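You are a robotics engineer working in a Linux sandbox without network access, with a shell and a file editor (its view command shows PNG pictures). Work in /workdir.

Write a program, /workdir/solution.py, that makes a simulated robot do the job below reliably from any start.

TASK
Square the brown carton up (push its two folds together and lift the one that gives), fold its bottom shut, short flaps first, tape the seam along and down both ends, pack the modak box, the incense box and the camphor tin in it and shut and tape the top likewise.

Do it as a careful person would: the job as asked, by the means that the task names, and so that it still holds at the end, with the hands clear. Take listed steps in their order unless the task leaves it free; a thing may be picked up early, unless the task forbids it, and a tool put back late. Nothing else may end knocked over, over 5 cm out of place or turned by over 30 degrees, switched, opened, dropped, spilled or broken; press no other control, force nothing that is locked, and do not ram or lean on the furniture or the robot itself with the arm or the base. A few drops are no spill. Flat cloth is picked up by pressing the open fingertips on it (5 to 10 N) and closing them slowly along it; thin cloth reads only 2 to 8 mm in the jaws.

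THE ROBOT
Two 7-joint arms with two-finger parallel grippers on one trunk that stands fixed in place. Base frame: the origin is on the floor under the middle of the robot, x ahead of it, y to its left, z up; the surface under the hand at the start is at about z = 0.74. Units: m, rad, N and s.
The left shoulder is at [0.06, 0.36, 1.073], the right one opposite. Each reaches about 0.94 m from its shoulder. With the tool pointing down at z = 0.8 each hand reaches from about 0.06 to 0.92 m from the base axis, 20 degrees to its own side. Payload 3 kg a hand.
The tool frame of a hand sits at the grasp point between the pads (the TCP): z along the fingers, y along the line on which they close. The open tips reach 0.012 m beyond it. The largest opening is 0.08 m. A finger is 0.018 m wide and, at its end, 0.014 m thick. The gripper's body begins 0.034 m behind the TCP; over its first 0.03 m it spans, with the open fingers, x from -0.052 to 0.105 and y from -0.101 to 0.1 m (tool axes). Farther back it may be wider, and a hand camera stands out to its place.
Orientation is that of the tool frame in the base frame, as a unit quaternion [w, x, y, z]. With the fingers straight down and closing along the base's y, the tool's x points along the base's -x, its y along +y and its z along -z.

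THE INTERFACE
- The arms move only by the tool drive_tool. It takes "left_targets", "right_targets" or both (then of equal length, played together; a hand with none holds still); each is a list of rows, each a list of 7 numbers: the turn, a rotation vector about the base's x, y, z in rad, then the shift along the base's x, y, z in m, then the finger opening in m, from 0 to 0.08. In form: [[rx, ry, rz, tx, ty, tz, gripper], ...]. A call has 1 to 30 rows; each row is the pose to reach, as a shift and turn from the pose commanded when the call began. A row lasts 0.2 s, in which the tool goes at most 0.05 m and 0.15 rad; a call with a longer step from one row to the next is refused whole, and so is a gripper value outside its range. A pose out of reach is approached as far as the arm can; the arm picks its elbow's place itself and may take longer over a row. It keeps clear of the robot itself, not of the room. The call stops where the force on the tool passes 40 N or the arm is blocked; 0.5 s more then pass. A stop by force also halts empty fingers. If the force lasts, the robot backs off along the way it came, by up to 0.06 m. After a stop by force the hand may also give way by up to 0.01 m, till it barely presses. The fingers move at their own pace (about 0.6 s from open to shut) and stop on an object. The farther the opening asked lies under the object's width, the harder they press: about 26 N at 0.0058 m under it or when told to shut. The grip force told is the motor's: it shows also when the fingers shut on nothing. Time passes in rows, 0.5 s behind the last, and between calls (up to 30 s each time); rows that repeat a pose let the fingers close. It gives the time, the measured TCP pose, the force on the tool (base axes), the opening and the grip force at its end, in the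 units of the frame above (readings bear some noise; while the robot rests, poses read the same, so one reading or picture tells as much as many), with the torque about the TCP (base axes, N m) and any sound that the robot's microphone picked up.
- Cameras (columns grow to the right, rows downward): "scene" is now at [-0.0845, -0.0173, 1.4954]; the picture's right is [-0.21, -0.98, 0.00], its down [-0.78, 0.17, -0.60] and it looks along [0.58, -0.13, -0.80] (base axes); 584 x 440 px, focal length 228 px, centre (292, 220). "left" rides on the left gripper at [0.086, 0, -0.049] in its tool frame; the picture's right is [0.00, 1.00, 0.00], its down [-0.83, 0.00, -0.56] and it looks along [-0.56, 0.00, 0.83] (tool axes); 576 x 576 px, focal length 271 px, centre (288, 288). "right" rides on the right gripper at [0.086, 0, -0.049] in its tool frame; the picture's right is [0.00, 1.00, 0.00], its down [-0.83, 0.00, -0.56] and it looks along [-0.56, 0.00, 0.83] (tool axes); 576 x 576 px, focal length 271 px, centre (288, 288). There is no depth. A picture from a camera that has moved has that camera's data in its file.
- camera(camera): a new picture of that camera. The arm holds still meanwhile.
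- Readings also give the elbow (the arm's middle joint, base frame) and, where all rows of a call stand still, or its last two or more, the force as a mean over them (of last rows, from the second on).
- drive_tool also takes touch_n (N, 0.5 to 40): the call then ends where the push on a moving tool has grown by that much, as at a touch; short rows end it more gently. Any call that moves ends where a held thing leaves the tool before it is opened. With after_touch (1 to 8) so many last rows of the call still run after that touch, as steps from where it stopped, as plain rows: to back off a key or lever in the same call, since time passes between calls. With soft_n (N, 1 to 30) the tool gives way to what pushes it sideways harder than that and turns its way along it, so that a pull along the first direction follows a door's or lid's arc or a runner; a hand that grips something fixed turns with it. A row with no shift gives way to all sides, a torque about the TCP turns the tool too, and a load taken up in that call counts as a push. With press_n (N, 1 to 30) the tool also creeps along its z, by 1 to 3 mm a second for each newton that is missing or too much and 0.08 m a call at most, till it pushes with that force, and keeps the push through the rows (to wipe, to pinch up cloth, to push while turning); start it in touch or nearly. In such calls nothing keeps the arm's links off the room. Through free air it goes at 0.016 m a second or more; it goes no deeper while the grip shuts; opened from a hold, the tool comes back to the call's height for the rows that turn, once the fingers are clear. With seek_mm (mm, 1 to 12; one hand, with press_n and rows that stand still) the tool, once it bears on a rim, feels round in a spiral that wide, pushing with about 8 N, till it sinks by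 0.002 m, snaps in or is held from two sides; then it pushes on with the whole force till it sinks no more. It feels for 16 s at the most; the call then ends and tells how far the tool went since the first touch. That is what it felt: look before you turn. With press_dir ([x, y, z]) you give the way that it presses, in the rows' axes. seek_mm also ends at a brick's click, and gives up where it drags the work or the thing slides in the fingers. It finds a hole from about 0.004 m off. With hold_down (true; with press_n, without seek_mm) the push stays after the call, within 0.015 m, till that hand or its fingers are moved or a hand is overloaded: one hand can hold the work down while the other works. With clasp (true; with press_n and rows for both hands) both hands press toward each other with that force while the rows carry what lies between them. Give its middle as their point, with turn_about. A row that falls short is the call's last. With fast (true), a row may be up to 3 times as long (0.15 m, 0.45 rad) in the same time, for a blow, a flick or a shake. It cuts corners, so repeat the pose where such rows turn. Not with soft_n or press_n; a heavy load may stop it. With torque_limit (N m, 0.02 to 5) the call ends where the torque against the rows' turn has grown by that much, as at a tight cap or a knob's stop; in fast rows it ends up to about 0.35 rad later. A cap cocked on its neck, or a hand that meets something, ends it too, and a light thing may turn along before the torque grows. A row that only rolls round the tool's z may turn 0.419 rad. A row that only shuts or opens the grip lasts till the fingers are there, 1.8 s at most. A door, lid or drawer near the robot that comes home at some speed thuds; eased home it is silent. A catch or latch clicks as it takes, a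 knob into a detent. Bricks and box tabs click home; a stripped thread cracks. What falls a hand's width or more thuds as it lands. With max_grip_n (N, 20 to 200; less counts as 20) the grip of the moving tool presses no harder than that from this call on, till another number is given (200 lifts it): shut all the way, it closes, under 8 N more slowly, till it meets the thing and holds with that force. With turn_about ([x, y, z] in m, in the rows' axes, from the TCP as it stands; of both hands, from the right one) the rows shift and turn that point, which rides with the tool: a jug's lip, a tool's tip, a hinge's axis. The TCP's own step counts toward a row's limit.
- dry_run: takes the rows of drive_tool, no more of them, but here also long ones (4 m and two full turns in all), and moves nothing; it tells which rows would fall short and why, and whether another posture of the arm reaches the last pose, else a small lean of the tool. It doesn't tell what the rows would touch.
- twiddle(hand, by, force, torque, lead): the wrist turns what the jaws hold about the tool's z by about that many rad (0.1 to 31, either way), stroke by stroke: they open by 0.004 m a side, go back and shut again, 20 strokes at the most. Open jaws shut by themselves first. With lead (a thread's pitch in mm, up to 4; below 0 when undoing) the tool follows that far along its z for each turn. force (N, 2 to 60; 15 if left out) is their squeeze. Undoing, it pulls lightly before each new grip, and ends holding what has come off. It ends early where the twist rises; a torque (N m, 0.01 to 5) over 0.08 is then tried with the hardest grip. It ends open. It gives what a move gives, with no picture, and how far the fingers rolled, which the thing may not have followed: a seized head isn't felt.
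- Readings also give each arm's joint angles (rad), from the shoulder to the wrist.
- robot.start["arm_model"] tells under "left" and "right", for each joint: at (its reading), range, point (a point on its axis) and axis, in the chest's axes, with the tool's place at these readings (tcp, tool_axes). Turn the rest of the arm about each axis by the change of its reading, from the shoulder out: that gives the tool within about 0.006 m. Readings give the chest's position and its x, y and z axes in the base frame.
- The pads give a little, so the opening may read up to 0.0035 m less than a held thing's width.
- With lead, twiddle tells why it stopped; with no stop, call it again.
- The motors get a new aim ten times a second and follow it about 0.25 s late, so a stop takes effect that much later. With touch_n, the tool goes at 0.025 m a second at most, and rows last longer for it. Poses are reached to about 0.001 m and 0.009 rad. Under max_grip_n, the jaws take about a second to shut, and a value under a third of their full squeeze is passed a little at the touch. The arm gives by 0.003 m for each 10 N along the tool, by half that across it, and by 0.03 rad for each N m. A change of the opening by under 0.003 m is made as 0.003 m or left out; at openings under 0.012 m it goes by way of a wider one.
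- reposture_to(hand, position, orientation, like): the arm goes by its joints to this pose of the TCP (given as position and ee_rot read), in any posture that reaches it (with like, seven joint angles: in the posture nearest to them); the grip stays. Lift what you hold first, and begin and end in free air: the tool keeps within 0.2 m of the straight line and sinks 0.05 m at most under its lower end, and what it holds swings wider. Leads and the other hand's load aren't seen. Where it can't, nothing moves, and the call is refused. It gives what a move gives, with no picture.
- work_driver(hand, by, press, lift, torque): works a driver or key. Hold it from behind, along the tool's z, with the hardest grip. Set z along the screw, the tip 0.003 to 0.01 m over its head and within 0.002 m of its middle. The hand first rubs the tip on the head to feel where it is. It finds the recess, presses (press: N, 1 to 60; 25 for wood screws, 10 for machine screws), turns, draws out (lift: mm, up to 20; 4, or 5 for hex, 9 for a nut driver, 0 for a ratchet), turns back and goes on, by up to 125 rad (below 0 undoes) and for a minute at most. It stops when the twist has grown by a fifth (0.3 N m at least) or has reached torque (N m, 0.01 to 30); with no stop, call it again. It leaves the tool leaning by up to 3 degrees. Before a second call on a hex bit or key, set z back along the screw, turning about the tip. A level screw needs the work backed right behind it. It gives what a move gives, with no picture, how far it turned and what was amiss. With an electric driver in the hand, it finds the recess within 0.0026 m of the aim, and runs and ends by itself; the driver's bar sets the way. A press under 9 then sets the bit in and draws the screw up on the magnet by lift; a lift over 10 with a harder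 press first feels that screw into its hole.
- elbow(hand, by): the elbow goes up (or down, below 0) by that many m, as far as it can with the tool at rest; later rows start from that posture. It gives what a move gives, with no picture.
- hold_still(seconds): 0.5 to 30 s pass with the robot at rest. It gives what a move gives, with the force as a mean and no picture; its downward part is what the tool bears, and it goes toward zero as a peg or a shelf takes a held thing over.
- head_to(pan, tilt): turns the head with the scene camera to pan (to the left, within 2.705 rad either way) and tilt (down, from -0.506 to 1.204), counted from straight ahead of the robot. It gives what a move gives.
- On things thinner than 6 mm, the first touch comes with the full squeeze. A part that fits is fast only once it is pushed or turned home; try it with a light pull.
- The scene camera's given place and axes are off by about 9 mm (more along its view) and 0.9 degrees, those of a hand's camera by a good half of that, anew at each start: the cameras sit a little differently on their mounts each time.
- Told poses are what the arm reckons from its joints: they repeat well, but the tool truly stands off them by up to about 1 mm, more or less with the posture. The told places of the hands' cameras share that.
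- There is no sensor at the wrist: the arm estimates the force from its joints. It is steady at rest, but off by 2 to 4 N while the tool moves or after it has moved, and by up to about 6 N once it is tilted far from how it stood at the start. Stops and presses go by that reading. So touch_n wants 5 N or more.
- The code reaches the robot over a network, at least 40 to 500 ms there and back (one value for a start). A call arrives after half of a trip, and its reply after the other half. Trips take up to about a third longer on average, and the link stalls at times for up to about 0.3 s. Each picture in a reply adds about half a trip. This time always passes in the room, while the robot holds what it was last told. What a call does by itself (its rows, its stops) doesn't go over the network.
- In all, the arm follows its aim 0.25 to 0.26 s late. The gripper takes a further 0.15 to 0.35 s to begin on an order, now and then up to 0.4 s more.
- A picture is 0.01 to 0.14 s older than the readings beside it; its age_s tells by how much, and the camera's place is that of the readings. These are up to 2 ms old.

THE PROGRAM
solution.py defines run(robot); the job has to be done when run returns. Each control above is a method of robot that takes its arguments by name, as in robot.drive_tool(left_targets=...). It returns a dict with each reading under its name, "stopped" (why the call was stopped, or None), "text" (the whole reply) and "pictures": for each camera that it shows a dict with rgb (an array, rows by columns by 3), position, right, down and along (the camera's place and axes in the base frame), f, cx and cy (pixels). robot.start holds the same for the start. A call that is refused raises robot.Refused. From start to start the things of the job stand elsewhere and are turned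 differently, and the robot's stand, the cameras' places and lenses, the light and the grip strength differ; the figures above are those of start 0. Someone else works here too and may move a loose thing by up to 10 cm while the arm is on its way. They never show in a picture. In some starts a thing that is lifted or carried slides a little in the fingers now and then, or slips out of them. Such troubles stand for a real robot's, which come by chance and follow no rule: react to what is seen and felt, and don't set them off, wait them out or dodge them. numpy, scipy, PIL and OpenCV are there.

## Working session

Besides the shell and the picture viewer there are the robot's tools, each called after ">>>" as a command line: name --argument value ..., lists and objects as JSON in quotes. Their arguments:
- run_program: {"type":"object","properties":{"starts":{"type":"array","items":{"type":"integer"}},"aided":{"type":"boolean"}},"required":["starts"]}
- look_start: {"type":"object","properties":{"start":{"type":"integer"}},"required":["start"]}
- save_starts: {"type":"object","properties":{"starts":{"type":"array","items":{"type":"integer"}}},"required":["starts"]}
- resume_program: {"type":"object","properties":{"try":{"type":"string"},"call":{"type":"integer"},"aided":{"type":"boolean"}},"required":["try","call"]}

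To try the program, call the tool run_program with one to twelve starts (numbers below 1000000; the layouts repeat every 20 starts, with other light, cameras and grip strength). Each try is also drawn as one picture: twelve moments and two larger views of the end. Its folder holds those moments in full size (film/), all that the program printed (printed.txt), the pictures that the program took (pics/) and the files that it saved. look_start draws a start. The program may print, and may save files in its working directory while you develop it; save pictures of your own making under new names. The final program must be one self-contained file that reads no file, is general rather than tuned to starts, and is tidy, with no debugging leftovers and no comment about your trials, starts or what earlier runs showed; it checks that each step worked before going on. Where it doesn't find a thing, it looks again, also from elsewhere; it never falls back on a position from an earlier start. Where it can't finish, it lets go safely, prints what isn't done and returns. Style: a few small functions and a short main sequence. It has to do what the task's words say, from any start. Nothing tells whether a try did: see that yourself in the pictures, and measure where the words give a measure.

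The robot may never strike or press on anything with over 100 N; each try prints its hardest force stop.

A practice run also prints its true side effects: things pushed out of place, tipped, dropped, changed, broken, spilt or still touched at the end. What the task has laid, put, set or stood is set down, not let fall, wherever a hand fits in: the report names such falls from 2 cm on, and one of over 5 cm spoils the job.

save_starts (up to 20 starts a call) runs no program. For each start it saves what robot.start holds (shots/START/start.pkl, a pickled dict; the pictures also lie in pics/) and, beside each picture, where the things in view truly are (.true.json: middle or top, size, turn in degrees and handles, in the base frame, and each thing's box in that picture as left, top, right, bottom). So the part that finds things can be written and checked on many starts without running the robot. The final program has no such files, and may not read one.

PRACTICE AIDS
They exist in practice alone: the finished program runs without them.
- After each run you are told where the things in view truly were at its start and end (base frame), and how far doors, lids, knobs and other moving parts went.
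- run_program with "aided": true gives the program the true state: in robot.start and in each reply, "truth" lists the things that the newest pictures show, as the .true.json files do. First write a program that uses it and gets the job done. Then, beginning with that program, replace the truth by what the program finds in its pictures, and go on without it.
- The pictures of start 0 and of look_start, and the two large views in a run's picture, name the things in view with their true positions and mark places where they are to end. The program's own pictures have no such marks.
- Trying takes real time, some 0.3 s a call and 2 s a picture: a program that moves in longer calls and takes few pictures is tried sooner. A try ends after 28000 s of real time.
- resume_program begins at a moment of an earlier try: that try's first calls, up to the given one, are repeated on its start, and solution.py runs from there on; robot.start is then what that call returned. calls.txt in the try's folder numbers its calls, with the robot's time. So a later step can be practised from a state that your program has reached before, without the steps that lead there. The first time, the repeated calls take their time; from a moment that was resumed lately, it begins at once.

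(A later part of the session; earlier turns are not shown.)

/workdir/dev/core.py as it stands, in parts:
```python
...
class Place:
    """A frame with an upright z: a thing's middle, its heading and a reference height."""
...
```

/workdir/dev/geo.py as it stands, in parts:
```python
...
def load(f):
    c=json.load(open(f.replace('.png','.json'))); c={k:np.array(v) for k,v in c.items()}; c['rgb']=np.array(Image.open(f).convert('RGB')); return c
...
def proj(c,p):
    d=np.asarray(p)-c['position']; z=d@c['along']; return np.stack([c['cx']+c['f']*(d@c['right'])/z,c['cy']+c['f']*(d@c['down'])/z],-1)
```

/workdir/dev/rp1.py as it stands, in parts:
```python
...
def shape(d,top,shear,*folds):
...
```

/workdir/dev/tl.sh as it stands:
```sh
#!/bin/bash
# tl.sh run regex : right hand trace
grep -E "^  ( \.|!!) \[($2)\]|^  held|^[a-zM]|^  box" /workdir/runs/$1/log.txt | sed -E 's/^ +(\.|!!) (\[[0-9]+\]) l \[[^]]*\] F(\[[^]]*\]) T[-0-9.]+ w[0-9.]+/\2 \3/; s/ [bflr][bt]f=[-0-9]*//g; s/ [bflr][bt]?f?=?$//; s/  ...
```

```bash
cd /workdir/dev; cat sm.sh tr.sh; cat ../runs/071_start52/log.txt | tail -70 | cut -c1-220; python3 ep.py 071_start52
```

```text
#!/bin/bash
# sm.sh run starts... : compact summary
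r=$1; shift
for s in "$@"; do L=/workdir/runs/${r}_start$s/log.txt; echo -n "== $s "; grep -hE "^(tape_seam|take_gun)" $L | sed -E 's/[0-9]+:r/r/g; s/[0-9]+:s/s/g; s/^take_gun.*G/G/; s/tape_seam [0-9-]+//; s/snap/S/g' | tr '\n' '|'; echo; grep -hE "^[a-z_]+ [0-9]+-[0-9]+ F" $L | awk '{split(substr($3,2),f,"/"); m=substr($4,3)+0; if (f[1]>29||f[2]>29||($4 ~ /^[lr]\(/ && m<0.07 && $1!="tape_seam")) printf "%s %s %s %s %s; ", $1,$2,$3,$4,$5}'; grep -h "^content" $L | awk '{printf "%s ",$NF}'; echo; done
#!/bin/bash
# tr.sh run from to : compact right-hand trace
./tl.sh $1 '[0-9]+' 400 | sed -n "/^\[$2\]/,/^\[$3\]/p" | sed -E 's/\] \[[^]]*\] r/]/; s/\(0\.([0-9]+),-0\.([0-9]+),0\.[0-9]+,(-?[0-9]+)\)/\1,\2,\3/; s/ r?w=[0-9]*//' | cut -c1-${4:-120}
   . [21] l [ 0.434 -0.209  0.923] F[ 1. -0. 19.] T-0.13 w0.0795 r [ 0.566 -0.03   1.1  ] F[ 1.  1. -1.] T-0.33 w0.0220 (0.465,-0.170,0.859,-36) bbf=90 fbf=90 lbf=90 rbf=  rip
   q [ 0.89  0.45  0.13  2.01  0.66  0.24 -1.02] [-0.26  0.82  0.86  1.29  0.44  1.87  1.42]
   . [22] l [ 0.434 -0.209  0.923] F[ 0. -0. 19.] T-0.13 w0.0795 r [ 0.566 -0.03   1.099] F[1. 1. 3.] T-0.74 w0.0220 (0.465,-0.170,0.859,-36) bbf=90 fbf=90 lbf=90 rbf= 
   q [ 0.89  0.45  0.14  2.01  0.66  0.24 -1.02] [-0.25  0.83  0.86  1.28  0.44  1.87  1.43]
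   . [23] l [ 0.434 -0.209  0.923] F[ 1. -0. 19.] T-0.13 w0.0795 r [ 0.566 -0.03   1.099] F[ 1. -0. -3.] T-0.30 w0.0220 (0.465,-0.170,0.859,-36) bbf=90 fbf=90 lbf=90 rbf= 
   q [ 0.89  0.45  0.14  2.01  0.66  0.24 -1.02] [-0.26  0.82  0.86  1.28  0.44  1.87  1.43]
   . [24] l [ 0.434 -0.209  0.923] F[ 0.  0. 19.] T-0.13 w0.0795 r [ 0.566 -0.03   1.099] F[0. 1. 2.] T-0.41 w0.0220 (0.465,-0.170,0.859,-36) bbf=90 fbf=90 lbf=90 rbf= 
   q [ 0.89  0.45  0.14  2.01  0.66  0.24 -1.02] [-0.25  0.82  0.86  1.28  0.44  1.87  1.43]
   . [25] l [ 0.434 -0.209  0.923] F[ 1. -0. 19.] T-0.15 w0.0795 r [ 0.566 -0.03   1.097] F[1. 1. 3.] T-0.35 w0.0223 (0.465,-0.170,0.859,-36) bbf=90 fbf=90 lbf=90 rbf=  rip
   q [ 0.89  0.45  0.14  2.01  0.66  0.24 -1.02] [-0.25  0.83  0.86  1.28  0.44  1.87  1.43]
   . [26] l [ 0.434 -0.209  0.923] F[ 1. -0. 19.] T-0.15 w0.0795 r [ 0.566 -0.03   1.095] F[1. 1. 4.] T-0.52 w0.0226 (0.465,-0.170,0.859,-36) bbf=90 fbf=90 lbf=90 rbf= 
   q [ 0.89  0.45  0.14  2.01  0.66  0.24 -1.02] [-0.25  0.83  0.86  1.29  0.44  1.87  1.42]
   . [27] l [ 0.434 -0.209  0.923] F[ 1.  0. 19.] T-0.15 w0.0795 r [ 0.558 -0.04   1.095] F[1. 3. 3.] T-0.83 w0.0226 (0.465,-0.170,0.859,-36) bbf=90 fbf=90 lbf=90 rbf=  rip
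   q [ 0.89  0.45  0.14  2.01  0.66  0.24 -1.02] [-0.29  0.79  0.86  1.35  0.45  1.86  1.4 ]
  held 28 red tape gun [-50.  14.  21.  37.   2. -16.] w0.0226
   . [28] l [ 0.433 -0.208  0.946] F[ 1.  0. -0.] T-0.18 w0.0800 r [ 0.559 -0.04   1.095] F[2. 3. 3.] T-0.86 w0.0226 (0.465,-0.170,0.859,-36) bbf=90 fbf=90 lbf=90 rbf= 
   q [ 0.91  0.4   0.1   2.01  0.61  0.29 -0.96] [-0.29  0.79  0.86  1.35  0.45  1.86  1.4 ]
   . [29] l [ 0.405 -0.15   0.924] F[-0. -3.  9.] T0.23 w0.0798 r [ 0.558 -0.041  1.094] F[2. 1. 2.] T-0.56 w0.0226 (0.466,-0.171,0.859,-36) bbf=90 fbf=90 lbf=90 rbf= 
   q [ 1.81  0.45 -0.74  2.31  0.45 -0.06  0.13] [-0.29  0.79  0.86  1.35  0.45  1.86  1.4 ]
   . [30] l [ 0.405 -0.151  0.924] F[ 0. -1. 14.] T0.24 w0.0800 r [ 0.559 -0.041  1.094] F[2. 1. 1.] T-0.53 w0.0226 (0.467,-0.171,0.859,-36) bbf=90 fbf=90 lbf=90 rbf= 
   q [ 1.81  0.46 -0.74  2.31  0.45 -0.06  0.13] [-0.29  0.79  0.86  1.35  0.44  1.86  1.4 ]
   . [31] l [ 0.405 -0.151  0.924] F[-0. -1. 18.] T0.29 w0.0800 r [ 0.558 -0.041  1.094] F[2. 1. 2.] T-0.55 w0.0226 (0.467,-0.171,0.859,-36) bbf=90 fbf=90 lbf=90 rbf= 
   q [ 1.81  0.46 -0.73  2.31  0.45 -0.07  0.13] [-0.29  0.79  0.86  1.35  0.44  1.86  1.4 ]
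  held 32 red tape gun [-47.  18.  20.  38.  -1. -16.] w0.0223
   . [32] l [ 0.405 -0.151  0.924] F[-1. -1. 19.] T0.22 w0.0800 r [ 0.425 -0.228  1.089] F[2. 2. 3.] T0.76 w0.0223 (0.467,-0.171,0.859,-36) bbf=90 fbf=90 lbf=90 rbf=  rip, rip
   q [ 1.81  0.46 -0.73  2.31  0.45 -0.07  0.13] [-1.15  0.    1.07  2.23  0.81  1.92 -0.07]
   . [33] l [ 0.405 -0.151  0.924] F[-0. -1. 18.] T0.26 w0.0800 r [ 0.404 -0.256  1.072] F[2. 1. 1.] T0.68 w0.0223 (0.467,-0.171,0.859,-36) bbf=90 fbf=90 lbf=90 rbf=  rip
   q [ 1.81  0.46 -0.73  2.31  0.45 -0.07  0.13] [-1.18 -0.03  1.01  2.31  0.8   1.94 -0.29]
   . [34] l [ 0.405 -0.151  0.923] F[-1. -1. 19.] T0.21 w0.0800 r [ 0.339 -0.345  1.072] F[1. 2. 0.] T0.71 w0.0226 (0.467,-0.171,0.859,-36) bbf=90 fbf=90 lbf=90 rbf=  rip, rip
   q [ 1.81  0.46 -0.73  2.31  0.45 -0.07  0.13] [-1.31 -0.18  0.89  2.4   0.62  2.11 -0.52]
   . [35] l [ 0.405 -0.151  0.923] F[-1.  0. 20.] T0.22 w0.0800 r [ 0.283 -0.423  1.002] F[ 2.  0. -6.] T0.03 w0.0220 (0.467,-0.171,0.859,-36) bbf=90 fbf=90 lbf=90 rbf= 
   q [ 1.81  0.46 -0.73  2.31  0.45 -0.07  0.13] [-1.36  0.09  0.71  2.47  0.37  1.99 -0.99]
   . [36] l [ 0.405 -0.151  0.923] F[-1. -1. 18.] T0.22 w0.0800 r [ 0.284 -0.421  0.965] F[ 2. -1. -7.] T-0.02 w0.0220 (0.467,-0.171,0.859,-36) bbf=90 fbf=90 lbf=90 rbf= 
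   q [ 1.81  0.46 -0.73  2.31  0.45 -0.07  0.13] [-1.4   0.27  0.73  2.47  0.34  1.9  -1.09]
   . [37] l [ 0.405 -0.151  0.923] F[-1. -1. 18.] T0.21 w0.0800 r [ 0.289 -0.414  0.965] F[ 2. -1. -6.] T-0.15 w0.0220 (0.467,-0.171,0.859,-36) bbf=90 fbf=90 lbf=90 rbf= 
   q [ 1.81  0.46 -0.73  2.31  0.45 -0.07  0.13] [-1.38  0.27  0.74  2.47  0.35  1.89 -1.08]
   . [38] l [ 0.405 -0.151  0.923] F[-0. -0. 18.] T0.19 w0.0800 r [ 0.29  -0.414  0.965] F[ 2. -5. -6.] T-0.41 w0.0220 (0.467,-0.171,0.859,-36) bbf=90 fbf=90 lbf=90 rbf=  rip
   q [ 1.8   0.46 -0.73  2.31  0.45 -0.07  0.13] [-1.38  0.27  0.74  2.47  0.36  1.88 -1.07]
   . [39] l [ 0.406 -0.151  0.923] F[-0. -1. 18.] T0.21 w0.0800 r [ 0.291 -0.413  0.965] F[ 2. -5. -6.] T-0.58 w0.0223 (0.467,-0.171,0.859,-36) bbf=90 fbf=90 lbf=90 rbf= 
   q [ 1.8   0.46 -0.73  2.31  0.45 -0.07  0.13] [-1.38  0.27  0.74  2.47  0.36  1.88 -1.07]
  held 40 red tape gun [-48.  15.  20.  40.   2. -15.] w0.0226
   . [40] l [ 0.406 -0.151  0.923] F[-0. -1. 18.] T0.23 w0.0800 r [ 0.292 -0.411  0.933] F[ 3. -4. -5.] T-0.29 w0.0226 (0.467,-0.171,0.859,-36) bbf=90 fbf=90 lbf=90 rbf=  rip
   q [ 1.8   0.46 -0.73  2.31  0.45 -0.07  0.13] [-1.35  0.37  0.7   2.46  0.32  1.79 -1.05]
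   . [41] l [ 0.405 -0.151  0.923] F[ 0. -1. 18.] T0.25 w0.0800 r [ 0.331 -0.356  1.032] F[ 1. -1. -8.] T-0.27 w0.0226 (0.467,-0.171,0.859,-36) bbf=90 fbf=90 lbf=90 rbf= 
   q [ 1.81  0.46 -0.73  2.31  0.45 -0.06  0.13] [-1.23 -0.07  0.81  2.44  0.55  1.98 -0.52]
   . [42] l [ 0.405 -0.151  0.923] F[ 0. -1. 18.] T0.26 w0.0800 r [ 0.355 -0.324  1.057] F[ 1. -1. -6.] T-0.04 w0.0226 (0.467,-0.171,0.859,-36) bbf=90 fbf=90 lbf=90 rbf= 
   q [ 1.81  0.46 -0.73  2.31  0.45 -0.07  0.13] [-1.23 -0.14  0.92  2.38  0.6   2.02 -0.24]
   . [43] l [ 0.405 -0.151  0.923] F[-0. -1. 19.] T0.22 w0.0800 r [ 0.343 -0.34   1.077] F[ 2.  0. -6.] T-0.13 w0.0223 (0.467,-0.171,0.859,-36) bbf=90 fbf=90 lbf=90 rbf= 
   q [ 1.81  0.46 -0.73  2.31  0.45 -0.07  0.13] [-1.24 -0.21  0.88  2.35  0.55  2.1  -0.17]
   . [44] l [ 0.405 -0.151  0.923] F[ 1. -1. 19.] T0.23 w0.0800 r [ 0.362 -0.314  1.204] F[ 1. -0. -7.] T-0.01 w0.0220 (0.467,-0.171,0.859,-36) bbf=90 fbf=90 lbf=90 rbf=  snap
   q [ 1.81  0.46 -0.73  2.31  0.45 -0.07  0.13] [-1.23 -0.33  0.88  2.08  0.61  2.42  0.18]
   . [45] l [ 0.405 -0.149  0.974] F[-0.  0. -2.] T-0.18 w0.0800 r [ 0.362 -0.314  1.204] F[ 2.  0. -6.] T-0.04 w0.0220 (0.466,-0.170,0.859,-36) bbf=90 fbf=90 lbf=90 rbf= 
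   q [ 2.06  0.4  -1.01  2.32  0.45  0.07  0.12] [-1.23 -0.33  0.88  2.08  0.61  2.42  0.18]
   . [46] l [ 0.405 -0.15   1.05 ] F[-1.  0. -1.] T-0.23 w0.0800 r [ 0.362 -0.314  1.204] F[ 1.  0. -6.] T0.02 w0.0220 (0.466,-0.170,0.859,-36) bbf=90 fbf=90 lbf=90 rbf= 
   q [ 2.42  0.35 -1.42  2.29  0.33  0.25  0.19] [-1.23 -0.33  0.88  2.08  0.61  2.42  0.18]
tape_seam 5-47 F20/8 21:r 25:r 27:r 32:rr 33:r 34:rr 38:r 40:r 44:snap
   . [48] l [0.42 0.2  1.08] F[ 1.  0. -0.] T-0.09 w0.0800 r [ 0.522 -0.482  0.785] F[ 2.  1. -4.] T0.22 w0.0220 (0.466,-0.170,0.859,-36) bbf=90 fbf=90 lbf=90 rbf= 
   q [ 0.49 -0.48 -0.06  2.53 -0.04  1.09 -0.6 ] [-0.96  0.52  0.55  2.6  -0.16 -0.18 -0.68]
   . [49] l [0.42 0.2  1.08] F[ 1. -0. -1.] T-0.03 w0.0800 r [ 0.513 -0.486  0.77 ] F[ 1. -0. -4.] T0.08 w0.0220 (0.466,-0.170,0.859,-36) bbf=90 fbf=90 lbf=90 rbf= 
   q [ 0.49 -0.48 -0.06  2.53 -0.04  1.09 -0.6 ] [-0.94  0.56  0.51  2.61 -0.17 -0.24 -0.7 ]
   . [50] l [0.42 0.2  1.08] F[ 1. -1. -1.] T0.01 w0.0800 r [ 0.512 -0.486  0.77 ] F[ 0. -0. -0.] T0.06 w0.0600 (0.466,-0.170,0.859,-36) bbf=90 fbf=90 lbf=90 rbf= 
   q [ 0.49 -0.48 -0.06  2.53 -0.04  1.09 -0.6 ] [-0.94  0.56  0.51  2.6  -0.17 -0.23 -0.7 ]
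   . [51] l [0.42 0.2  1.08] F[ 1.  0. -1.] T-0.02 w0.0800 r [ 0.541 -0.476  0.98 ] F[0. 1. 0.] T0.12 w0.0600 (0.466,-0.170,0.859,-36) bbf=90 fbf=90 lbf=90 rbf= 
   q [ 0.49 -0.48 -0.06  2.53 -0.04  1.09 -0.6 ] [-0.73 -0.04  0.49  2.37  0.02  0.81 -0.59]
lay_gun 47-51 F2/5
   . [52] l [0.42 0.2  1.08] F[-0.  0. -1.] T0.01 w0.0800 r [ 0.541 -0.476  1.05 ] F[ 0.  0. -2.] T0.10 w0.0600 (0.466,-0.170,0.859,-36) bbf=90 fbf=90 lbf=90 rbf= 
   q [ 0.49 -0.48 -0.06  2.53 -0.04  1.09 -0.6 ] [-0.71 -0.15  0.47  2.28  0.08  1.   -0.64]
   . [55] l [ 0.553 -0.047  1.139] F[ 1. -1. -1.] T0.16 w0.0800 r [ 0.378 -0.291  1.14 ] F[ 0.  0. -2.] T-0.15 w0.0800 (0.466,-0.170,0.859,-36) bbf=90 fbf=90 lbf=90 rbf= 
   q [ 0.66  0.26  0.03  1.56 -0.01  1.33 -1.5 ] [ 0.08 -0.76  0.1   2.57  0.07  1.32 -0.81]
  box 58 0.466 -0.170 -35.8 top0.167 a88 [85. 82. 78. 81.] T q 96 96 (0.466,-0.170,0.859,-36) bbf=90 fbf=90 lbf=90 rbf=90 rw=87
071_start52 58 0.167 000000000000000 555555555555542
```

```bash
cd /workdir/dev; ./tr.sh 071_start52 5 27 150; cat ep.py; ls ../runs/071_start52/pics
```

```text
[5] [ 0.579 -0.462 1.04 ] F[ 1. 1. -4.] T-0.22 w0.0220 465,170,-36 
take_gun 1-5 F2/5 G21
[7] [ 0.535 -0.073 1.234] F[ 0. -2. -6.] T0.14 w0.0220 465,170,-36 
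[9] [ 0.535 -0.073 1.233] F[ 0. 0. -6.] T0.03 w0.0220 465,170,-36 
[10] [0.6 0.016 1.043] F[ 1. 0. -5.] T-0.19 w0.0220 465,170,-36 
[11] [0.6 0.016 1.044] F[ 1. 1. -6.] T-0.15 w0.0220 465,170,-36 
[12] [0.6 0.016 1.044] F[ 1. 1. -7.] T-0.13 w0.0220 465,170,-36 
[13] [0.6 0.016 1.044] F[ 1. 1. -6.] T-0.16 w0.0220 465,170,-36 
[14] [0.6 0.016 1.044] F[ 1. 1. -6.] T-0.15 w0.0220 465,170,-36 
[15] [ 0.549 -0.053 1.061] F[ 0. 1. -6.] T-0.16 w0.0220 465,170,-36 
[16] [ 0.54 -0.067 1.062] F[ 0. 5. -6.] T0.58 w0.0220 465,170,-36 
[17] [ 0.54 -0.067 1.062] F[ 1. 4. -6.] T0.44 w0.0220 465,170,-36 
[18] [ 0.538 -0.069 1.061] F[ 1. 5. -6.] T0.64 w0.0220 465,170,-36 
[19] [ 0.536 -0.072 1.107] F[ 2. 3. -5.] T0.64 w0.0223 465,170,-36 
[20] [ 0.566 -0.03 1.107] F[ 0. -0. -4.] T-0.06 w0.0220 465,170,-36 
[21] [ 0.566 -0.03 1.1 ] F[ 1. 1. -1.] T-0.33 w0.0220 465,170,-36 rip
[22] [ 0.566 -0.03 1.099] F[1. 1. 3.] T-0.74 w0.0220 465,170,-36 
[23] [ 0.566 -0.03 1.099] F[ 1. -0. -3.] T-0.30 w0.0220 465,170,-36 
[24] [ 0.566 -0.03 1.099] F[0. 1. 2.] T-0.41 w0.0220 465,170,-36 
[25] [ 0.566 -0.03 1.097] F[1. 1. 3.] T-0.35 w0.0223 465,170,-36 rip
[26] [ 0.566 -0.03 1.095] F[1. 1. 4.] T-0.52 w0.0226 465,170,-36 
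[27] [ 0.558 -0.04 1.095] F[1. 3. 3.] T-0.83 w0.0226 465,170,-36 rip
import glob,json,sys
for f in ('core.py','see.py','eyes.py'): exec(open('/workdir/dev/'+f).read())
def looks(run):
    pics=[(json.load(open(f)),f) for f in sorted(glob.glob(f'/workdir/runs/{run}/pics/*.json')) if 'true' not in f]
    for f in sorted(glob.glob(f'/workdir/runs/{run}/see_*.json')):
        s=json.load(open(f)); n=int(f[-8:-5]); idx=[i for i,(j,_) in enumerate(pics) if np.allclose(j['position'],s['pos'][2],atol=2e-4)]
        i=min(idx,key=lambda i:abs(int(pics[i][1].split('/')[-1][:3])-n))
        yield n,s,[(pics[k],m) for k,m in zip((i-2,i-1,i),s['mounts'])]
def views(L): return [View({**j,'rgb':cv2.imread(f[:-4]+'png')[...,::-1]},vec(*m)) for (j,f),m in L]
if __name__=='__main__':
  for run in sys.argv[1:]:
    for n,s,L in looks(run):
        if len(s['folds']) and min(s['folds'][:2])>70 and abs(s['place'][2])>20:
            V=views(L); P=Place(*s['place']); out=[]
            for side,v in zip((1,-1),V[1:]):
                r=[]
                for d in np.arange(.008,.066,.004):
                    a,b,c,e=sample(v.saturation,v.project(np.array([P.point(x,side*LONG,s['top']-d) for x in (-.045,-.012,.012,.045)])))[:,0]
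                    r.append(str(int(np.clip(min(b-a,c-e)*25,0,9))))
                out.append(''.join(r))
            print(run,n,s['top'],*out)
185_right.json
185_right.png
186_scene.json
186_scene.png
247_scene.json
247_scene.png
248_left.json
248_left.png
249_right.json
249_right.png
```

View /workdir/runs/071_start52/pics/248_left.png

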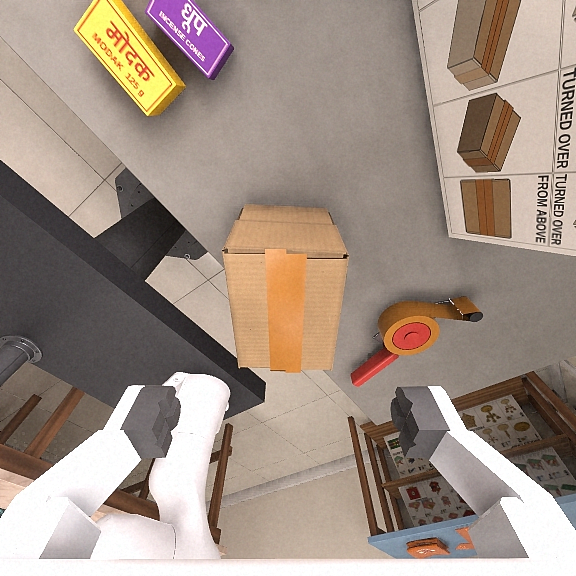

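```bash
cd /workdir/dev; grep -n "tape_seam" ../runs/070_start52/log.txt | head; ls ../runs | tr '\n' ' ' | cut -c1-3000; cat dbg.py | head -70
```

```text
310:tape_seam 158-202 F21/9 179:r 183:r 184:r 188:rr 189:r 190:rr 197:snap
421:tape_seam 227-263 F21/9 242:r 244:r 249:rrr 250:r 251:rr 258:snap
536:tape_seam 288-326 F21/9 305:r 308:r 313:rrr 314:r 315:rr 321:snap
656:tape_seam 351-391 F20/8 369:r 371:r 376:rrr 377:r 378:rr 388:snap
773:tape_seam 416-455 F20/9 435:r 436:r 441:rrr 442:r 443:rr 450:snap
879:tape_seam 480-514 F20/9 494:r 497:r 502:rrr 503:r 504:rr 509:snap
998:tape_seam 539-580 F21/8 556:r 560:r 561:r 565:rr 567:rrr 575:snap
1113:tape_seam 605-644 F20/8 625:r 627:r 632:rrr 633:r 634:rr 639:snap
1228:tape_seam 669-707 F20/9 685:r 688:r 693:rrr 694:r 695:rr 702:snap
1340:tape_seam 732-769 F21/8 748:r 750:r 755:rrr 756:r 757:rr 764:snap
002_start15 003_start15 004_start15 005_start15 006_start15 007_start15 008_start15 009_start15 010_start15 011_start15 012_start15 013_start15 014_start15 015_start15 016_start15 017_start15 018_start15 019_start15 020_start15 021_start15 022_start15 023_start15 024_start15 025_start15 026_start15 027_start15 028_start15 029_start15 030_start15 031_start15 032_start15 033_start15 034_start15 035_start15 036_start15 037_start15 038_start15 039_start15 040_start15 041_start15 042_start15 043_start15 044_start15 045_start15 046_start15 047_start15 048_start15 049_start15 050_start15 051_start15 052_start15 053_start15 054_start15 055_start15 056_start15 057_start15 058_start0 058_start10 058_start12 059_start12 061_start33 062_start12 062_start18 062_start31 063_start35 064_start20 064_start26 064_start32 064_start35 065_start26 066_start26 067_start26 068_start40 068_start41 068_start42 068_start43 068_start44 068_start45 068_start46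 068_start47 068_start48 068_start49 069_start45 070_start50 070_start51 070_start52 070_start53 070_start54 070_start55 070_start56 070_start57 070_start58 070_start59 071_start52 
# ---------------- development layer ----------------
import json, functools, time
np.set_printoptions(precision=3, suppress=True, linewidth=220)
RNG = vec(2.86,1.73,2.86,3.04,2.86,3.12,2.08), vec(-2.86,-1.73,-2.86,.1,-2.86,-.58,-3.65)
SPY=[]; LOG=open('log.txt','w')
def note(*a):
    _print(*a,file=LOG,flush=True)
_print=print
def print(*a):
    note('PRINT',SPY[0].n,*[str(x)[:110] for x in a]); _print(SPY[0].n,*[str(x)[:110] for x in a])
class Spy:
    def __init__(s, robot): s.r=robot; s.Refused=robot.Refused; s.start=robot.start; s.n=0; s.T={}; s.reset(); s.verbose=False; s.Q=np.eye(3); s.G=0; s.held={}; s.take(robot.start); SPY.append(s)
    def reset(s): s.F={h:0 for h in HANDS}; s.m={h:(9,0) for h in HANDS}; s.snd=[]
    def take(s, r):
        T=r.get('truth'); T=T.get('things') if isinstance(T,dict) else T
        s.fresh={t['name']:t for t in T or []}; s.T.update(s.fresh)
    def __getattr__(s, name):
        def f(**kw):
            s.n+=1
            try: r=getattr(s.r,name)(**kw)
            except s.Refused as e: note('  REFUSED',s.n,name,e); raise
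            s.take(r)
            if name=='camera' and s.fresh: json.dump(s.fresh,open(f'truth_{s.n:03d}_{kw["camera"]}.json','w'))
            if 'left_position' in r:
                for h in HANDS:
                    s.F[h]=max(s.F[h],np.linalg.norm(r[h+'_contact_force'])); q=vec(*r[h+'_joint angles']); m=np.minimum(RNG[0]-q,q-RNG[1]); s.m[h]=min(s.m[h],(round(float(m.min()),2),int(m.argmin())+1))
                    w=r[h+'_gripper_width']
                    if w>.015 and r[h+'_grasp_force']>10:
                        o=r[h+'_ee_rot']; R=Rotation.from_quat([*o[1:],o[0]]).as_matrix()
                        for k,t in s.fresh.items():
                            if 'carton' in k: continue
                            d=np.concatenate([R.T@(vec(*p)-r[h+'_position']) for p in [t['centre'],*t.get('handles',[])]])*1e3
                            if np.linalg.norm(d[:3])<(130 if 'gun' in k else 40) and (k not in s.held or np.abs(d-s.held[k]).max()>3): s.held[k]=d; note('  held',s.n,k,d.round(0),'w%.4f'%w)
                ex=[l for l in r['text'].split('\n') if not l.startswith(('clock','left_','right_','chest','head pan','left joints allow','right joints allow','stops so far','heard'))]
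                s.snd+=[f'{s.n}:'+l[7:90].strip().replace('rip, ','r').replace('rip','r') for l in r['text'].split('\n') if l.startswith('heard')]
                s.G=max(s.G,r['right_grasp_force'])
                if name=='drive_tool':
                    note('   .' if not ex else '  !!',f'[{s.n}]',*[f"{h[0]} {vec(*r[h+'_position'])} F{(s.Q.T@vec(*r[h+'_contact_force'])).round(0)} T{(s.Q.T@vec(*r[h+'_ft_torque']))[0]:.2f} w{r[h+'_gripper_width']:.4f}" for h in HANDS],s.state()[:50],' | '.join(ex)[:260],*[l[7:] for l in r['text'].split('\n') if l.startswith('heard')])
                    note('   q' if not ex else '  !q',*[np.round(r[h+'_joint angles'],2) for h in HANDS])
            return r
        return f
    def box(s):
        T=s.fresh; W={n.split()[2]:vec(*t['centre']) for n,t in T.items() if n.endswith(' wall')}
        if 'left' in W and 'right' in W:
            d=W['left']-W['right']; c=(W['left']+W['right'])/2; return c[0],c[1],c[2],np.degrees(np.arctan2(d[1],d[0]))%180-90
        if 'brown carton' in T and W:
            t=T['brown carton']; yaw=(t['yaw']+180)%180-90; c=vec(*t['centre']); o=[w for w in W.values()]
            c=c+np.sign((o[0]-c)@rot(Z,yaw)@X)*.072*rot(Z,yaw)@X
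            return c[0],c[1],c[2],yaw
    def state(s):
        T=s.fresh; b=s.box()
        return ('(%.3f,%.3f,%.3f,%.0f) '%b if b else '')+' '.join(f"{''.join(w[0] for w in n.split()[2:])}={T[n]['now']:.0f}" for n in sorted(T) if 'now' in T[n] and abs(T[n]['now'])>4 and not n.endswith(('left wall','back wall')))
def traced(fn):
    @functools.wraps(fn)
    def g(rig,*a,**k):
        s=rig.robot; s.reset(); n=s.n; s.Q=next((p.axes for p in a if isinstance(p,Place)),np.eye(3))
        try: return fn(rig,*a,**k)
        finally:
            note(f"{fn.__name__[:9]} {n}-{s.n} F{s.F['left']:.0f}/{s.F['right']:.0f}",*[f'{h[0]}{s.m[h]}' for h in HANDS if s.m[h][0]<.15],*s.snd,*([f'G{s.G:.0f}'] if fn.__name__=='take_gun' else []))
    return g
for _n in 'slide square_up stand_upturned set_square fold_short_flaps fold_long_flaps take_gun lay_gun tape_seam turn_over spread_long_flaps pack'.split(): globals()[_n]=traced(globals()[_n])
_fit=fit; _vi=View.__init__; _ec=Eyes.carton; _ci=Carton.__init__; ALT=[]
def _vinit(s,p,m): _vi(s,p,m); s.rgb=p['rgb']; s.n=SPY[0].n; s.truth=dict(SPY[0].fresh)
View.__init__=_vinit
def fit(views,shape,colour,start,slack,mounts=()):
    v,q=_fit(views,shape,colour,start,slack,mounts); t=''; T={k:x for w in views for k,x in w.truth.items()}
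    n={'yellow':'modak box','purple':'incense box','green':'camphor tin','red':'red tape gun'}.get(colour)
    if n in T:
        x=T[n]; c=vec(*x['centre']) if colour!='red' else vec(*x['handles'][0])+.04*rot(Z,x['yaw'])@X
        t='err %.0f %.0f %.0f'%(*(v[:2]-c[:2])*1e3,(v[2]-x['yaw']+90)%180-90 if colour!='green' else 0)
```

```bash
cd /workdir/dev; ls ../runs/070_start51 | head -30; for s in 51 52 53 56; do grep -hE "^(tape_seam|take_gun)" ../runs/070_start$s/log.txt | head -4; done; git -C /workdir log --oneline 2>/dev/null | head -3
```

```text
calls.txt
film
film.png
log.txt
pics
printed.txt
see_030.json
see_030.png
see_046.json
see_046.png
see_063.json
see_063.png
see_081.json
see_081.png
see_096.json
see_096.png
see_108.json
see_108.png
see_132.json
see_132.png
see_146.json
see_146.png
see_202.json
see_202.png
see_215.json
see_215.png
see_235.json
see_235.png
see_247.json
see_247.png
take_gun 154-159 F3/6 G32
tape_seam 159-190 F20/13 167:r 169:rr 173:r 178:rrr 179:r 180:rr 182:r 183:r 185:snap
take_gun 380-385 F4/7 G33
tape_seam 385-415 F21/13 393:r 394:r 396:r 398:r 403:rrr 404:r 405:rr 407:r 408:r 409:snap, rsnap, r 410:snap
take_gun 153-158 F2/5 G22
tape_seam 158-202 F21/9 179:r 183:r 184:r 188:rr 189:r 190:rr 197:snap
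take_gun 222-227 F3/5 G22
tape_seam 227-263 F21/9 242:r 244:r 249:rrr 250:r 251:rr 258:snap
take_gun 151-156 F2/7 G25
tape_seam 156-197 F21/8 l(0.01, 1) 165:r 173:rr 176:r 177:r 181:rrr 182:r 183:rr 186:r 190:r 192:snap
take_gun 389-394 F3/7 G26
tape_seam 394-431 F21/10 l(0.08, 1) 403:r 407:snap, r 409:snap, rr 411:r 412:r 416:rrr 417:r 418:rr 420:r 424:r 426:snap
take_gun 153-158 F1/6 G38
tape_seam 158-190 F21/8 167:r 168:rr 173:r 178:rrr 179:r 180:rr 182:r 183:r 185:snap
take_gun 379-384 F2/6 G39
tape_seam 384-417 F21/8 393:r 394:rr 399:r 403:rrr 404:r 405:rr 408:r 410:r 411:snap, rsnap, r 412:snap
```

```bash
cd /workdir/dev; echo 51; ./tr.sh 070_start51 162 174 150; echo 53;  ./tr.sh 070_start53 159 178 150; echo 53b; ./tr.sh 070_start53 397 413 150; echo 52; ./tr.sh 070_start52 161 184 150; sed -n 160,175p ../runs/070_start53/calls.txt | cut -c1-300
```

```text
51
[162] [ 0.552 -0.015 1.044] F[-0. 5. -4.] T-0.28 w0.0220 418,202,-35 
[163] [ 0.552 -0.015 1.044] F[-0. 5. -4.] T-0.27 w0.0220 417,201,-35 
[164] [ 0.552 -0.015 1.044] F[-0. 6. -4.] T-0.28 w0.0220 417,201,-35 
[165] [ 0.552 -0.015 1.044] F[-0. 6. -4.] T-0.29 w0.0220 417,201,-35 
[166] [ 0.539 -0.035 1.044] F[ 1. 8. -1.] T-0.13 w0.0220 417,201,-35 
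[167] [ 0.531 -0.045 1.045] F[-1. 12. -3.] T0.55 w0.0220 417,201,-35 rip
[168] [ 0.531 -0.045 1.044] F[ 0. 12. -4.] T0.69 w0.0220 417,201,-35 
[169] [ 0.529 -0.047 1.094] F[ 0. 10. -1.] T0.22 w0.0220 417,201,-35 rip, rip
[170] [ 0.525 -0.053 1.107] F[ 1. 5. -2.] T-0.15 w0.0220 417,201,-35 
[171] [ 0.525 -0.053 1.1 ] F[-2. 7. 1.] T-0.60 w0.0220 417,201,-35 
[172] [ 0.525 -0.053 1.1 ] F[-2. 8. 2.] T-0.71 w0.0220 417,201,-35 
[173] [ 0.512 -0.071 1.1 ] F[-2. 9. 4.] T-0.72 w0.0220 417,201,-35 rip
[174] [ 0.512 -0.071 1.1 ] F[-2. 9. 4.] T-0.78 w0.0220 416,201,-36 
53
[159] [0.513 0.016 1.044] F[ 1. 2. -6.] T-0.14 w0.0220 379,171,-35 
[160] [0.513 0.016 1.044] F[ 1. 1. -6.] T-0.17 w0.0220 378,170,-35 
[161] [0.513 0.016 1.044] F[ 1. 2. -6.] T-0.15 w0.0220 378,170,-35 
[162] [0.513 0.016 1.044] F[ 2. 2. -6.] T-0.16 w0.0220 378,170,-35 
[163] [ 0.5 -0.003 1.044] F[ 0. -1. -6.] T-0.09 w0.0220 378,170,-35 
[164] [ 0.492 -0.014 1.044] F[ 0. 5. -5.] T0.44 w0.0220 378,170,-35 
[165] [ 0.491 -0.015 1.044] F[-0. 7. -5.] T0.64 w0.0220 378,170,-35 rip
[166] [ 0.491 -0.016 1.044] F[-0. 7. -5.] T0.62 w0.0220 378,170,-35 
[167] [ 0.491 -0.016 1.044] F[-1. 7. -4.] T0.64 w0.0220 378,171,-35 
[168] [ 0.49 -0.017 1.044] F[-1. 7. -4.] T0.53 w0.0223 378,171,-35 
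[169] [ 0.489 -0.019 1.044] F[-1. 6. -4.] T0.60 w0.0223 378,171,-35 
[170] [ 0.488 -0.019 1.044] F[-0. 4. -5.] T0.64 w0.0226 378,171,-35 
[171] [ 0.487 -0.021 1.044] F[-1. 5. -4.] T0.64 w0.0226 378,171,-35 
[172] [ 0.487 -0.021 1.044] F[-1. 5. -4.] T0.70 w0.0226 378,171,-35 
 held 173 red tape gun [-48. 20. 20. 37. -3. -15.] w0.0229
[173] [ 0.486 -0.024 1.092] F[ 2. 5. -4.] T0.53 w0.0229 378,171,-35 rip, rip
[174] [ 0.484 -0.024 1.106] F[ 1. 1. -6.] T-0.14 w0.0220 378,171,-35 
 held 175 red tape gun [-49. 18. 21. 36. 0. -15.] w0.0220
[175] [ 0.484 -0.024 1.1 ] F[ 0. 2. -3.] T-0.39 w0.0220 378,171,-35 
[176] [ 0.485 -0.024 1.099] F[1. 3. 3.] T-0.77 w0.0220 378,171,-35 rip
[177] [ 0.471 -0.043 1.098] F[0. 3. 2.] T-0.80 w0.0220 378,171,-35 rip
[178] [ 0.471 -0.043 1.098] F[1. 3. 2.] T-0.83 w0.0220 378,170,-35 
53b
[397] [0.507 0.02 0.975] F[ 1. -0. -6.] T-0.23 w0.0220 380,171,-33 
[398] [0.507 0.02 0.975] F[ 1. 0. -6.] T-0.14 w0.0220 380,171,-33 
[399] [0.507 0.02 0.975] F[ 1. -0. -6.] T-0.14 w0.0220 380,171,-33 
[400] [0.507 0.02 0.975] F[ 1. -0. -6.] T-0.14 w0.0220 380,171,-33 
[401] [0.507 0.02 0.975] F[ 1. 0. -6.] T-0.14 w0.0220 380,171,-33 
[402] [0.494 0.001 0.974] F[ 3. -0. -7.] T0.11 w0.0220 380,171,-33 
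[403] [ 0.487 -0.01 0.976] F[ 2. 4. -6.] T0.58 w0.0220 380,171,-33 rip
[404] [ 0.486 -0.012 0.975] F[ 3. 5. -6.] T0.54 w0.0223 380,171,-33 
[405] [ 0.485 -0.014 0.975] F[ 3. 4. -6.] T0.61 w0.0226 380,171,-33 
[406] [ 0.483 -0.015 0.975] F[ 2. 5. -7.] T0.58 w0.0226 380,171,-33 
 held 407 red tape gun [-48. 21. 21. 36. -2. -16.] w0.0229
[407] [ 0.482 -0.018 0.975] F[ 2. 6. -7.] T0.64 w0.0229 380,171,-33 snap, rip
[408] [ 0.48 -0.019 0.975] F[ 2. 6. -6.] T0.55 w0.0232 380,171,-33 
[409] [ 0.48 -0.021 1.023] F[ 1. 4. -7.] T0.43 w0.0232 380,171,-33 snap, rip, rip
 held 410 red tape gun [-51. 17. 21. 35. 0. -16.] w0.0220
[410] [ 0.482 -0.017 1.038] F[ 3. -1. -6.] T-0.06 w0.0220 380,171,-33 
[411] [ 0.482 -0.017 1.032] F[0. 1. 0.] T-0.58 w0.0220 380,171,-33 rip
[412] [ 0.469 -0.036 1.032] F[0. 2. 1.] T-0.62 w0.0220 380,171,-33 rip
[413] [ 0.47 -0.037 1.031] F[0. 2. 1.] T-0.65 w0.0220 380,171,-33 
52
[161] [0.598 0.017 1.044] F[ 0. -0. -6.] T0.09 w0.0220 465,170,-36 
[162] [0.599 0.017 1.044] F[ 0. -0. -6.] T0.03 w0.0220 464,170,-36 
[163] [0.598 0.017 1.044] F[ 0. -0. -6.] T-0.02 w0.0220 464,170,-36 
[164] [0.598 0.017 1.044] F[ 0. 0. -6.] T-0.00 w0.0220 464,170,-36 
[165] [0.598 0.017 1.044] F[ 0. 0. -6.] T0.01 w0.0220 464,170,-35 
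[166] [ 0.585 -0.002 1.044] F[ 0. 0. -6.] T-0.10 w0.0220 465,170,-36 
[167] [ 0.578 -0.012 1.045] F[ 1. 5. -6.] T0.55 w0.0220 465,170,-36 
[168] [ 0.577 -0.014 1.044] F[ 1. 5. -6.] T0.51 w0.0220 465,170,-36 
[169] [ 0.577 -0.015 1.044] F[ 1. 5. -6.] T0.57 w0.0223 465,170,-36 
[170] [ 0.576 -0.016 1.044] F[ 1. 4. -7.] T0.60 w0.0223 465,170,-36 
[171] [ 0.575 -0.016 1.044] F[ 1. 5. -6.] T0.53 w0.0223 465,170,-36 
[172] [ 0.574 -0.017 1.044] F[ 1. 5. -7.] T0.51 w0.0226 465,170,-36 
[173] [ 0.573 -0.019 1.044] F[ 2. 5. -7.] T0.56 w0.0229 465,170,-36 
 held 174 red tape gun [-47. 21. 21. 37. -3. -16.] w0.0229
[174] [ 0.572 -0.02 1.044] F[ 1. 5. -7.] T0.59 w0.0229 465,170,-36 
[175] [ 0.571 -0.021 1.044] F[ 1. 5. -7.] T0.65 w0.0229 465,170,-36 
[176] [ 0.57 -0.022 1.092] F[ 2. 4. -6.] T0.53 w0.0232 465,170,-36 
 held 177 red tape gun [-49. 17. 23. 37. 0. -15.] w0.0220
[177] [ 0.571 -0.021 1.107] F[ 2. -0. -4.] T0.02 w0.0220 465,170,-36 
[178] [ 0.572 -0.021 1.1 ] F[ 2. -0. -3.] T-0.01 w0.0220 465,170,-36 
[179] [ 0.571 -0.021 1.099] F[1. 1. 4.] T-0.44 w0.0220 465,170,-36 rip
[180] [ 0.571 -0.02 1.099] F[2. 1. 4.] T-0.43 w0.0220 465,170,-36 
[181] [ 0.571 -0.021 1.097] F[1. 1. 4.] T-0.76 w0.0223 465,170,-36 
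[182] [ 0.571 -0.021 1.097] F[2. 1. 1.] T-0.49 w0.0223 465,170,-36 
[183] [ 0.558 -0.04 1.097] F[1. 2. 1.] T-0.55 w0.0223 465,170,-36 rip
[184] [ 0.558 -0.04 1.097] F[1. 2. 1.] T-0.65 w0.0223 465,170,-36 rip
160 304.3 s drive_tool
161 305.4 s drive_tool
162 306.4 s drive_tool
163 308.2 s drive_tool
164 310.1 s drive_tool
165 311.1 s drive_tool
166 312.1 s drive_tool
167 313.2 s drive_tool
168 314.3 s drive_tool
169 315.3 s drive_tool
170 316.3 s drive_tool
171 317.3 s drive_tool
172 318.3 s drive_tool
173 321.1 s drive_tool
174 324.8 s drive_tool
175 326.2 s drive_tool
```

```bash
cd /workdir/dev; grep -hE "^take_gun" ../runs/0{58,62,63,64,68,70}*/log.txt | grep -o "G[0-9]*" | sort | uniq -c | tr '\n' ' '; echo; ./tr.sh 070_start52 188 198 150; ./tr.sh 070_start53 181 193 150; cat geo.py | head -40; ls /workdir; grep -l "ROLLER" *.py
```

```text
     11 G22       1 G23       1 G25       6 G26       4 G27       5 G28       2 G30       1 G32       7 G33       1 G34       4 G35       4 G36       1 G37       1 G38       1 G39       2 G40       2 G41       1 G43       6 G44       2 G45 
[188] [ 0.423 -0.227 1.092] F[2. 2. 1.] T0.56 w0.0223 466,171,-36 rip, rip
[189] [ 0.403 -0.255 1.076] F[ 2. 3. -0.] T0.61 w0.0223 466,171,-36 rip
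[190] [ 0.339 -0.344 1.076] F[ 2. 1. -0.] T0.51 w0.0223 466,171,-36 rip, rip
[191] [ 0.3 -0.399 1.016] F[ 2. 1. -6.] T-0.36 w0.0220 466,171,-36 
[192] [ 0.305 -0.392 1.016] F[ 1. -2. -6.] T-0.52 w0.0220 466,171,-36 
[193] [ 0.307 -0.39 1.017] F[ 1. -2. -6.] T-0.42 w0.0226 466,171,-36 
 held 194 red tape gun [-50. 14. 20. 38. 2. -14.] w0.0232
[194] [ 0.309 -0.387 1.016] F[ 1. -2. -6.] T-0.33 w0.0232 466,171,-36 
[195] [ 0.309 -0.387 0.988] F[ 1. -1. -5.] T-0.61 w0.0232 466,171,-36 
[196] [ 0.334 -0.352 1.032] F[ 2. -1. -6.] T-0.10 w0.0232 466,171,-36 
[197] [ 0.357 -0.32 1.055] F[ 1. -4. -5.] T-0.60 w0.0232 466,171,-36 snap
[198] [ 0.344 -0.337 1.073] F[ 2. 1. -6.] T0.03 w0.0223 466,171,-36 
[181] [ 0.337 -0.23 1.093] F[1. 2. 2.] T0.62 w0.0220 379,171,-35 rip, rip, rip
[182] [ 0.317 -0.258 1.076] F[1. 2. 2.] T0.62 w0.0220 379,171,-35 rip
[183] [ 0.253 -0.347 1.077] F[1. 2. 0.] T0.69 w0.0220 379,171,-35 rip, rip
[184] [ 0.213 -0.401 1.018] F[ 1. 1. -7.] T-0.44 w0.0220 379,171,-35 
[185] [ 0.218 -0.395 1.017] F[ 1. -1. -6.] T-0.83 w0.0220 379,171,-35 
[186] [ 0.219 -0.393 1.018] F[ 2. -2. -6.] T-0.87 w0.0220 379,171,-35 rip
[187] [ 0.22 -0.392 1.018] F[ 2. -3. -5.] T-0.78 w0.0223 379,171,-35 
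 held 188 red tape gun [-51. 14. 20. 36. 2. -15.] w0.0229
[188] [ 0.222 -0.39 1.017] F[ 1. -4. -6.] T-0.78 w0.0229 379,171,-35 
[189] [ 0.223 -0.388 1.017] F[ 0. -5. -6.] T-0.83 w0.0232 379,171,-35 
[190] [ 0.223 -0.388 0.989] F[ 1. -3. -5.] T-0.81 w0.0232 379,171,-35 rip
[191] [ 0.248 -0.353 1.032] F[ 3. 0. -7.] T-0.24 w0.0232 379,171,-35 
[192] [ 0.271 -0.32 1.056] F[-1. -2. -6.] T-0.76 w0.0232 379,171,-35 snap
[193] [ 0.259 -0.338 1.073] F[ 1. 1. -6.] T-0.35 w0.0226 379,171,-35 
import json,numpy as np
from PIL import Image
np.set_printoptions(precision=4,suppress=True,linewidth=200)
def load(f):
    c=json.load(open(f.replace('.png','.json'))); c={k:np.array(v) for k,v in c.items()}; c['rgb']=np.array(Image.open(f).convert('RGB')); return c
def ray(c,u,v):
    d=c['along']+c['right']*(u-c['cx'])/c['f']+c['down']*(v-c['cy'])/c['f']; return d/np.linalg.norm(d)
def hit(c,u,v,z):
    d=ray(c,u,v); return c['position']+d*(z-c['position'][2])/d[2]
def tri(obs):
    A=np.zeros((3,3));b=np.zeros(3)
    for c,u,v in obs:
        d=ray(c,u,v);M=np.eye(3)-np.outer(d,d);A+=M;b+=M@c['position']
    return np.linalg.solve(A,b)
def proj(c,p):
    d=np.asarray(p)-c['position']; z=d@c['along']; return np.stack([c['cx']+c['f']*(d@c['right'])/z,c['cy']+c['f']*(d@c['down'])/z],-1)
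__pycache__
dev
pics
runs
shots
solution.py
start0
summ.py
job.pygrep: ../runs/058*/log.txt: No such file or directory
grep: ../runs/062*/log.txt: No such file or directory
grep: ../runs/063*/log.txt: No such file or directory
```

```bash
cd /workdir/dev; ls ../runs/070_start51/pics | grep png | tr '\n' ' '; cat > gv.py <<'E'
import sys,json,cv2,numpy as np
exec(open('core.py').read())
from geo import load,proj
f=sys.argv[1]; P=Place(*map(float,sys.argv[2:5])); h=float(sys.argv[5])
c=load(f); xs=np.arange(-0.11,0.24,0.0003); ys=np.arange(0.1,-0.07,-0.0003)
G=np.stack(np.meshgrid(xs,ys),-1); W=P.origin+np.dstack([G,np.full(G.shape[:2],h)])@P.axes.T
im=cv2.remap(c['rgb'],np.float32(proj(c,W)),None,cv2.INTER_CUBIC)
for x in np.arange(-0.1,0.24,0.02):
    for y in np.arange(-0.06,0.1,0.02): cv2.circle(im,(int((x+0.11)/0.0003),int((0.1-y)/0.0003)),3 if abs(y)<1e-6 or abs(x)<1e-6 else 1,(0,0,255),-1)
cv2.imwrite('/tmp/gv.png',im[...,::-1])
E
grep -n "red" ../runs/070_start51/log.txt | head
```

```text
000_left.png 000_right.png 000_scene.png 005_scene.png 006_scene.png 008_left.png 011_left.png 013_left.png 019_right.png 021_right.png 024_right.png 027_scene.png 028_scene.png 029_scene.png 030_scene.png 031_scene.png 033_scene.png 034_left.png 035_right.png 052_scene.png 053_left.png 054_right.png 073_scene.png 074_left.png 075_right.png 095_scene.png 096_left.png 097_right.png 113_scene.png 114_left.png 115_right.png 127_scene.png 128_left.png 129_right.png 155_scene.png 156_left.png 157_right.png 170_scene.png 171_left.png 172_right.png 176_scene.png 178_right.png 180_right.png 232_scene.png 233_left.png 234_right.png 246_scene.png 247_left.png 248_right.png 268_scene.png 269_left.png 270_right.png 280_scene.png 281_left.png 282_right.png 286_scene.png 288_left.png 290_left.png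 306_scene.png 307_left.png 308_right.png 312_scene.png 314_left.png 316_left.png 332_scene.png 333_left.png 334_right.png 338_scene.png 340_left.png 342_left.png 358_scene.png 359_left.png 360_right.png 370_scene.png 371_left.png 372_right.png 396_scene.png 397_left.png 398_right.png 409_scene.png 410_left.png 411_right.png 415_scene.png 417_right.png 419_right.png 466_scene.png 467_left.png 468_right.png 472_scene.png 473_scene.png 474_left.png 475_right.png 22:  see 23 red1 0.446 -0.572 11.2 q0.82 err -1 4 0
205:  see 150 red1 0.446 -0.573 11.1 q0.82 err -1 4 0
208:  see 152 red1 0.447 -0.577 10.7 q0.98 err 0 -0 -0
211:  see 154 red1 0.448 -0.577 10.8 q0.98 err 0 -1 -0
216:  held 157 red tape gun [-49.  17.  21.  36.  -1. -15.] w0.0220
557:  see 376 red1 0.446 -0.569 11.5 q0.82 err -2 4 0
560:  see 378 red1 0.448 -0.573 11.1 q1.00 err 1 0 0
563:  see 380 red1 0.448 -0.573 11.2 q0.98 err 1 0 0
650:  see 431 red1 0.447 -0.575 11.1 q0.82 err -1 4 0
```

```bash
cd /workdir/dev; python3 gv.py ../runs/070_start51/pics/178_right.png 0.448 -0.577 10.8 0.03; cp /tmp/gv.png /tmp/a.png; python3 gv.py ../runs/070_start51/pics/180_right.png 0.448 -0.577 10.8 0.03; python3 -c "
import cv2,numpy as np
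cv2.imwrite('/tmp/gv.png',np.vstack([cv2.imread('/tmp/a.png'),cv2.imread('/tmp/gv.png')]))"
```

```text
(no output)
```

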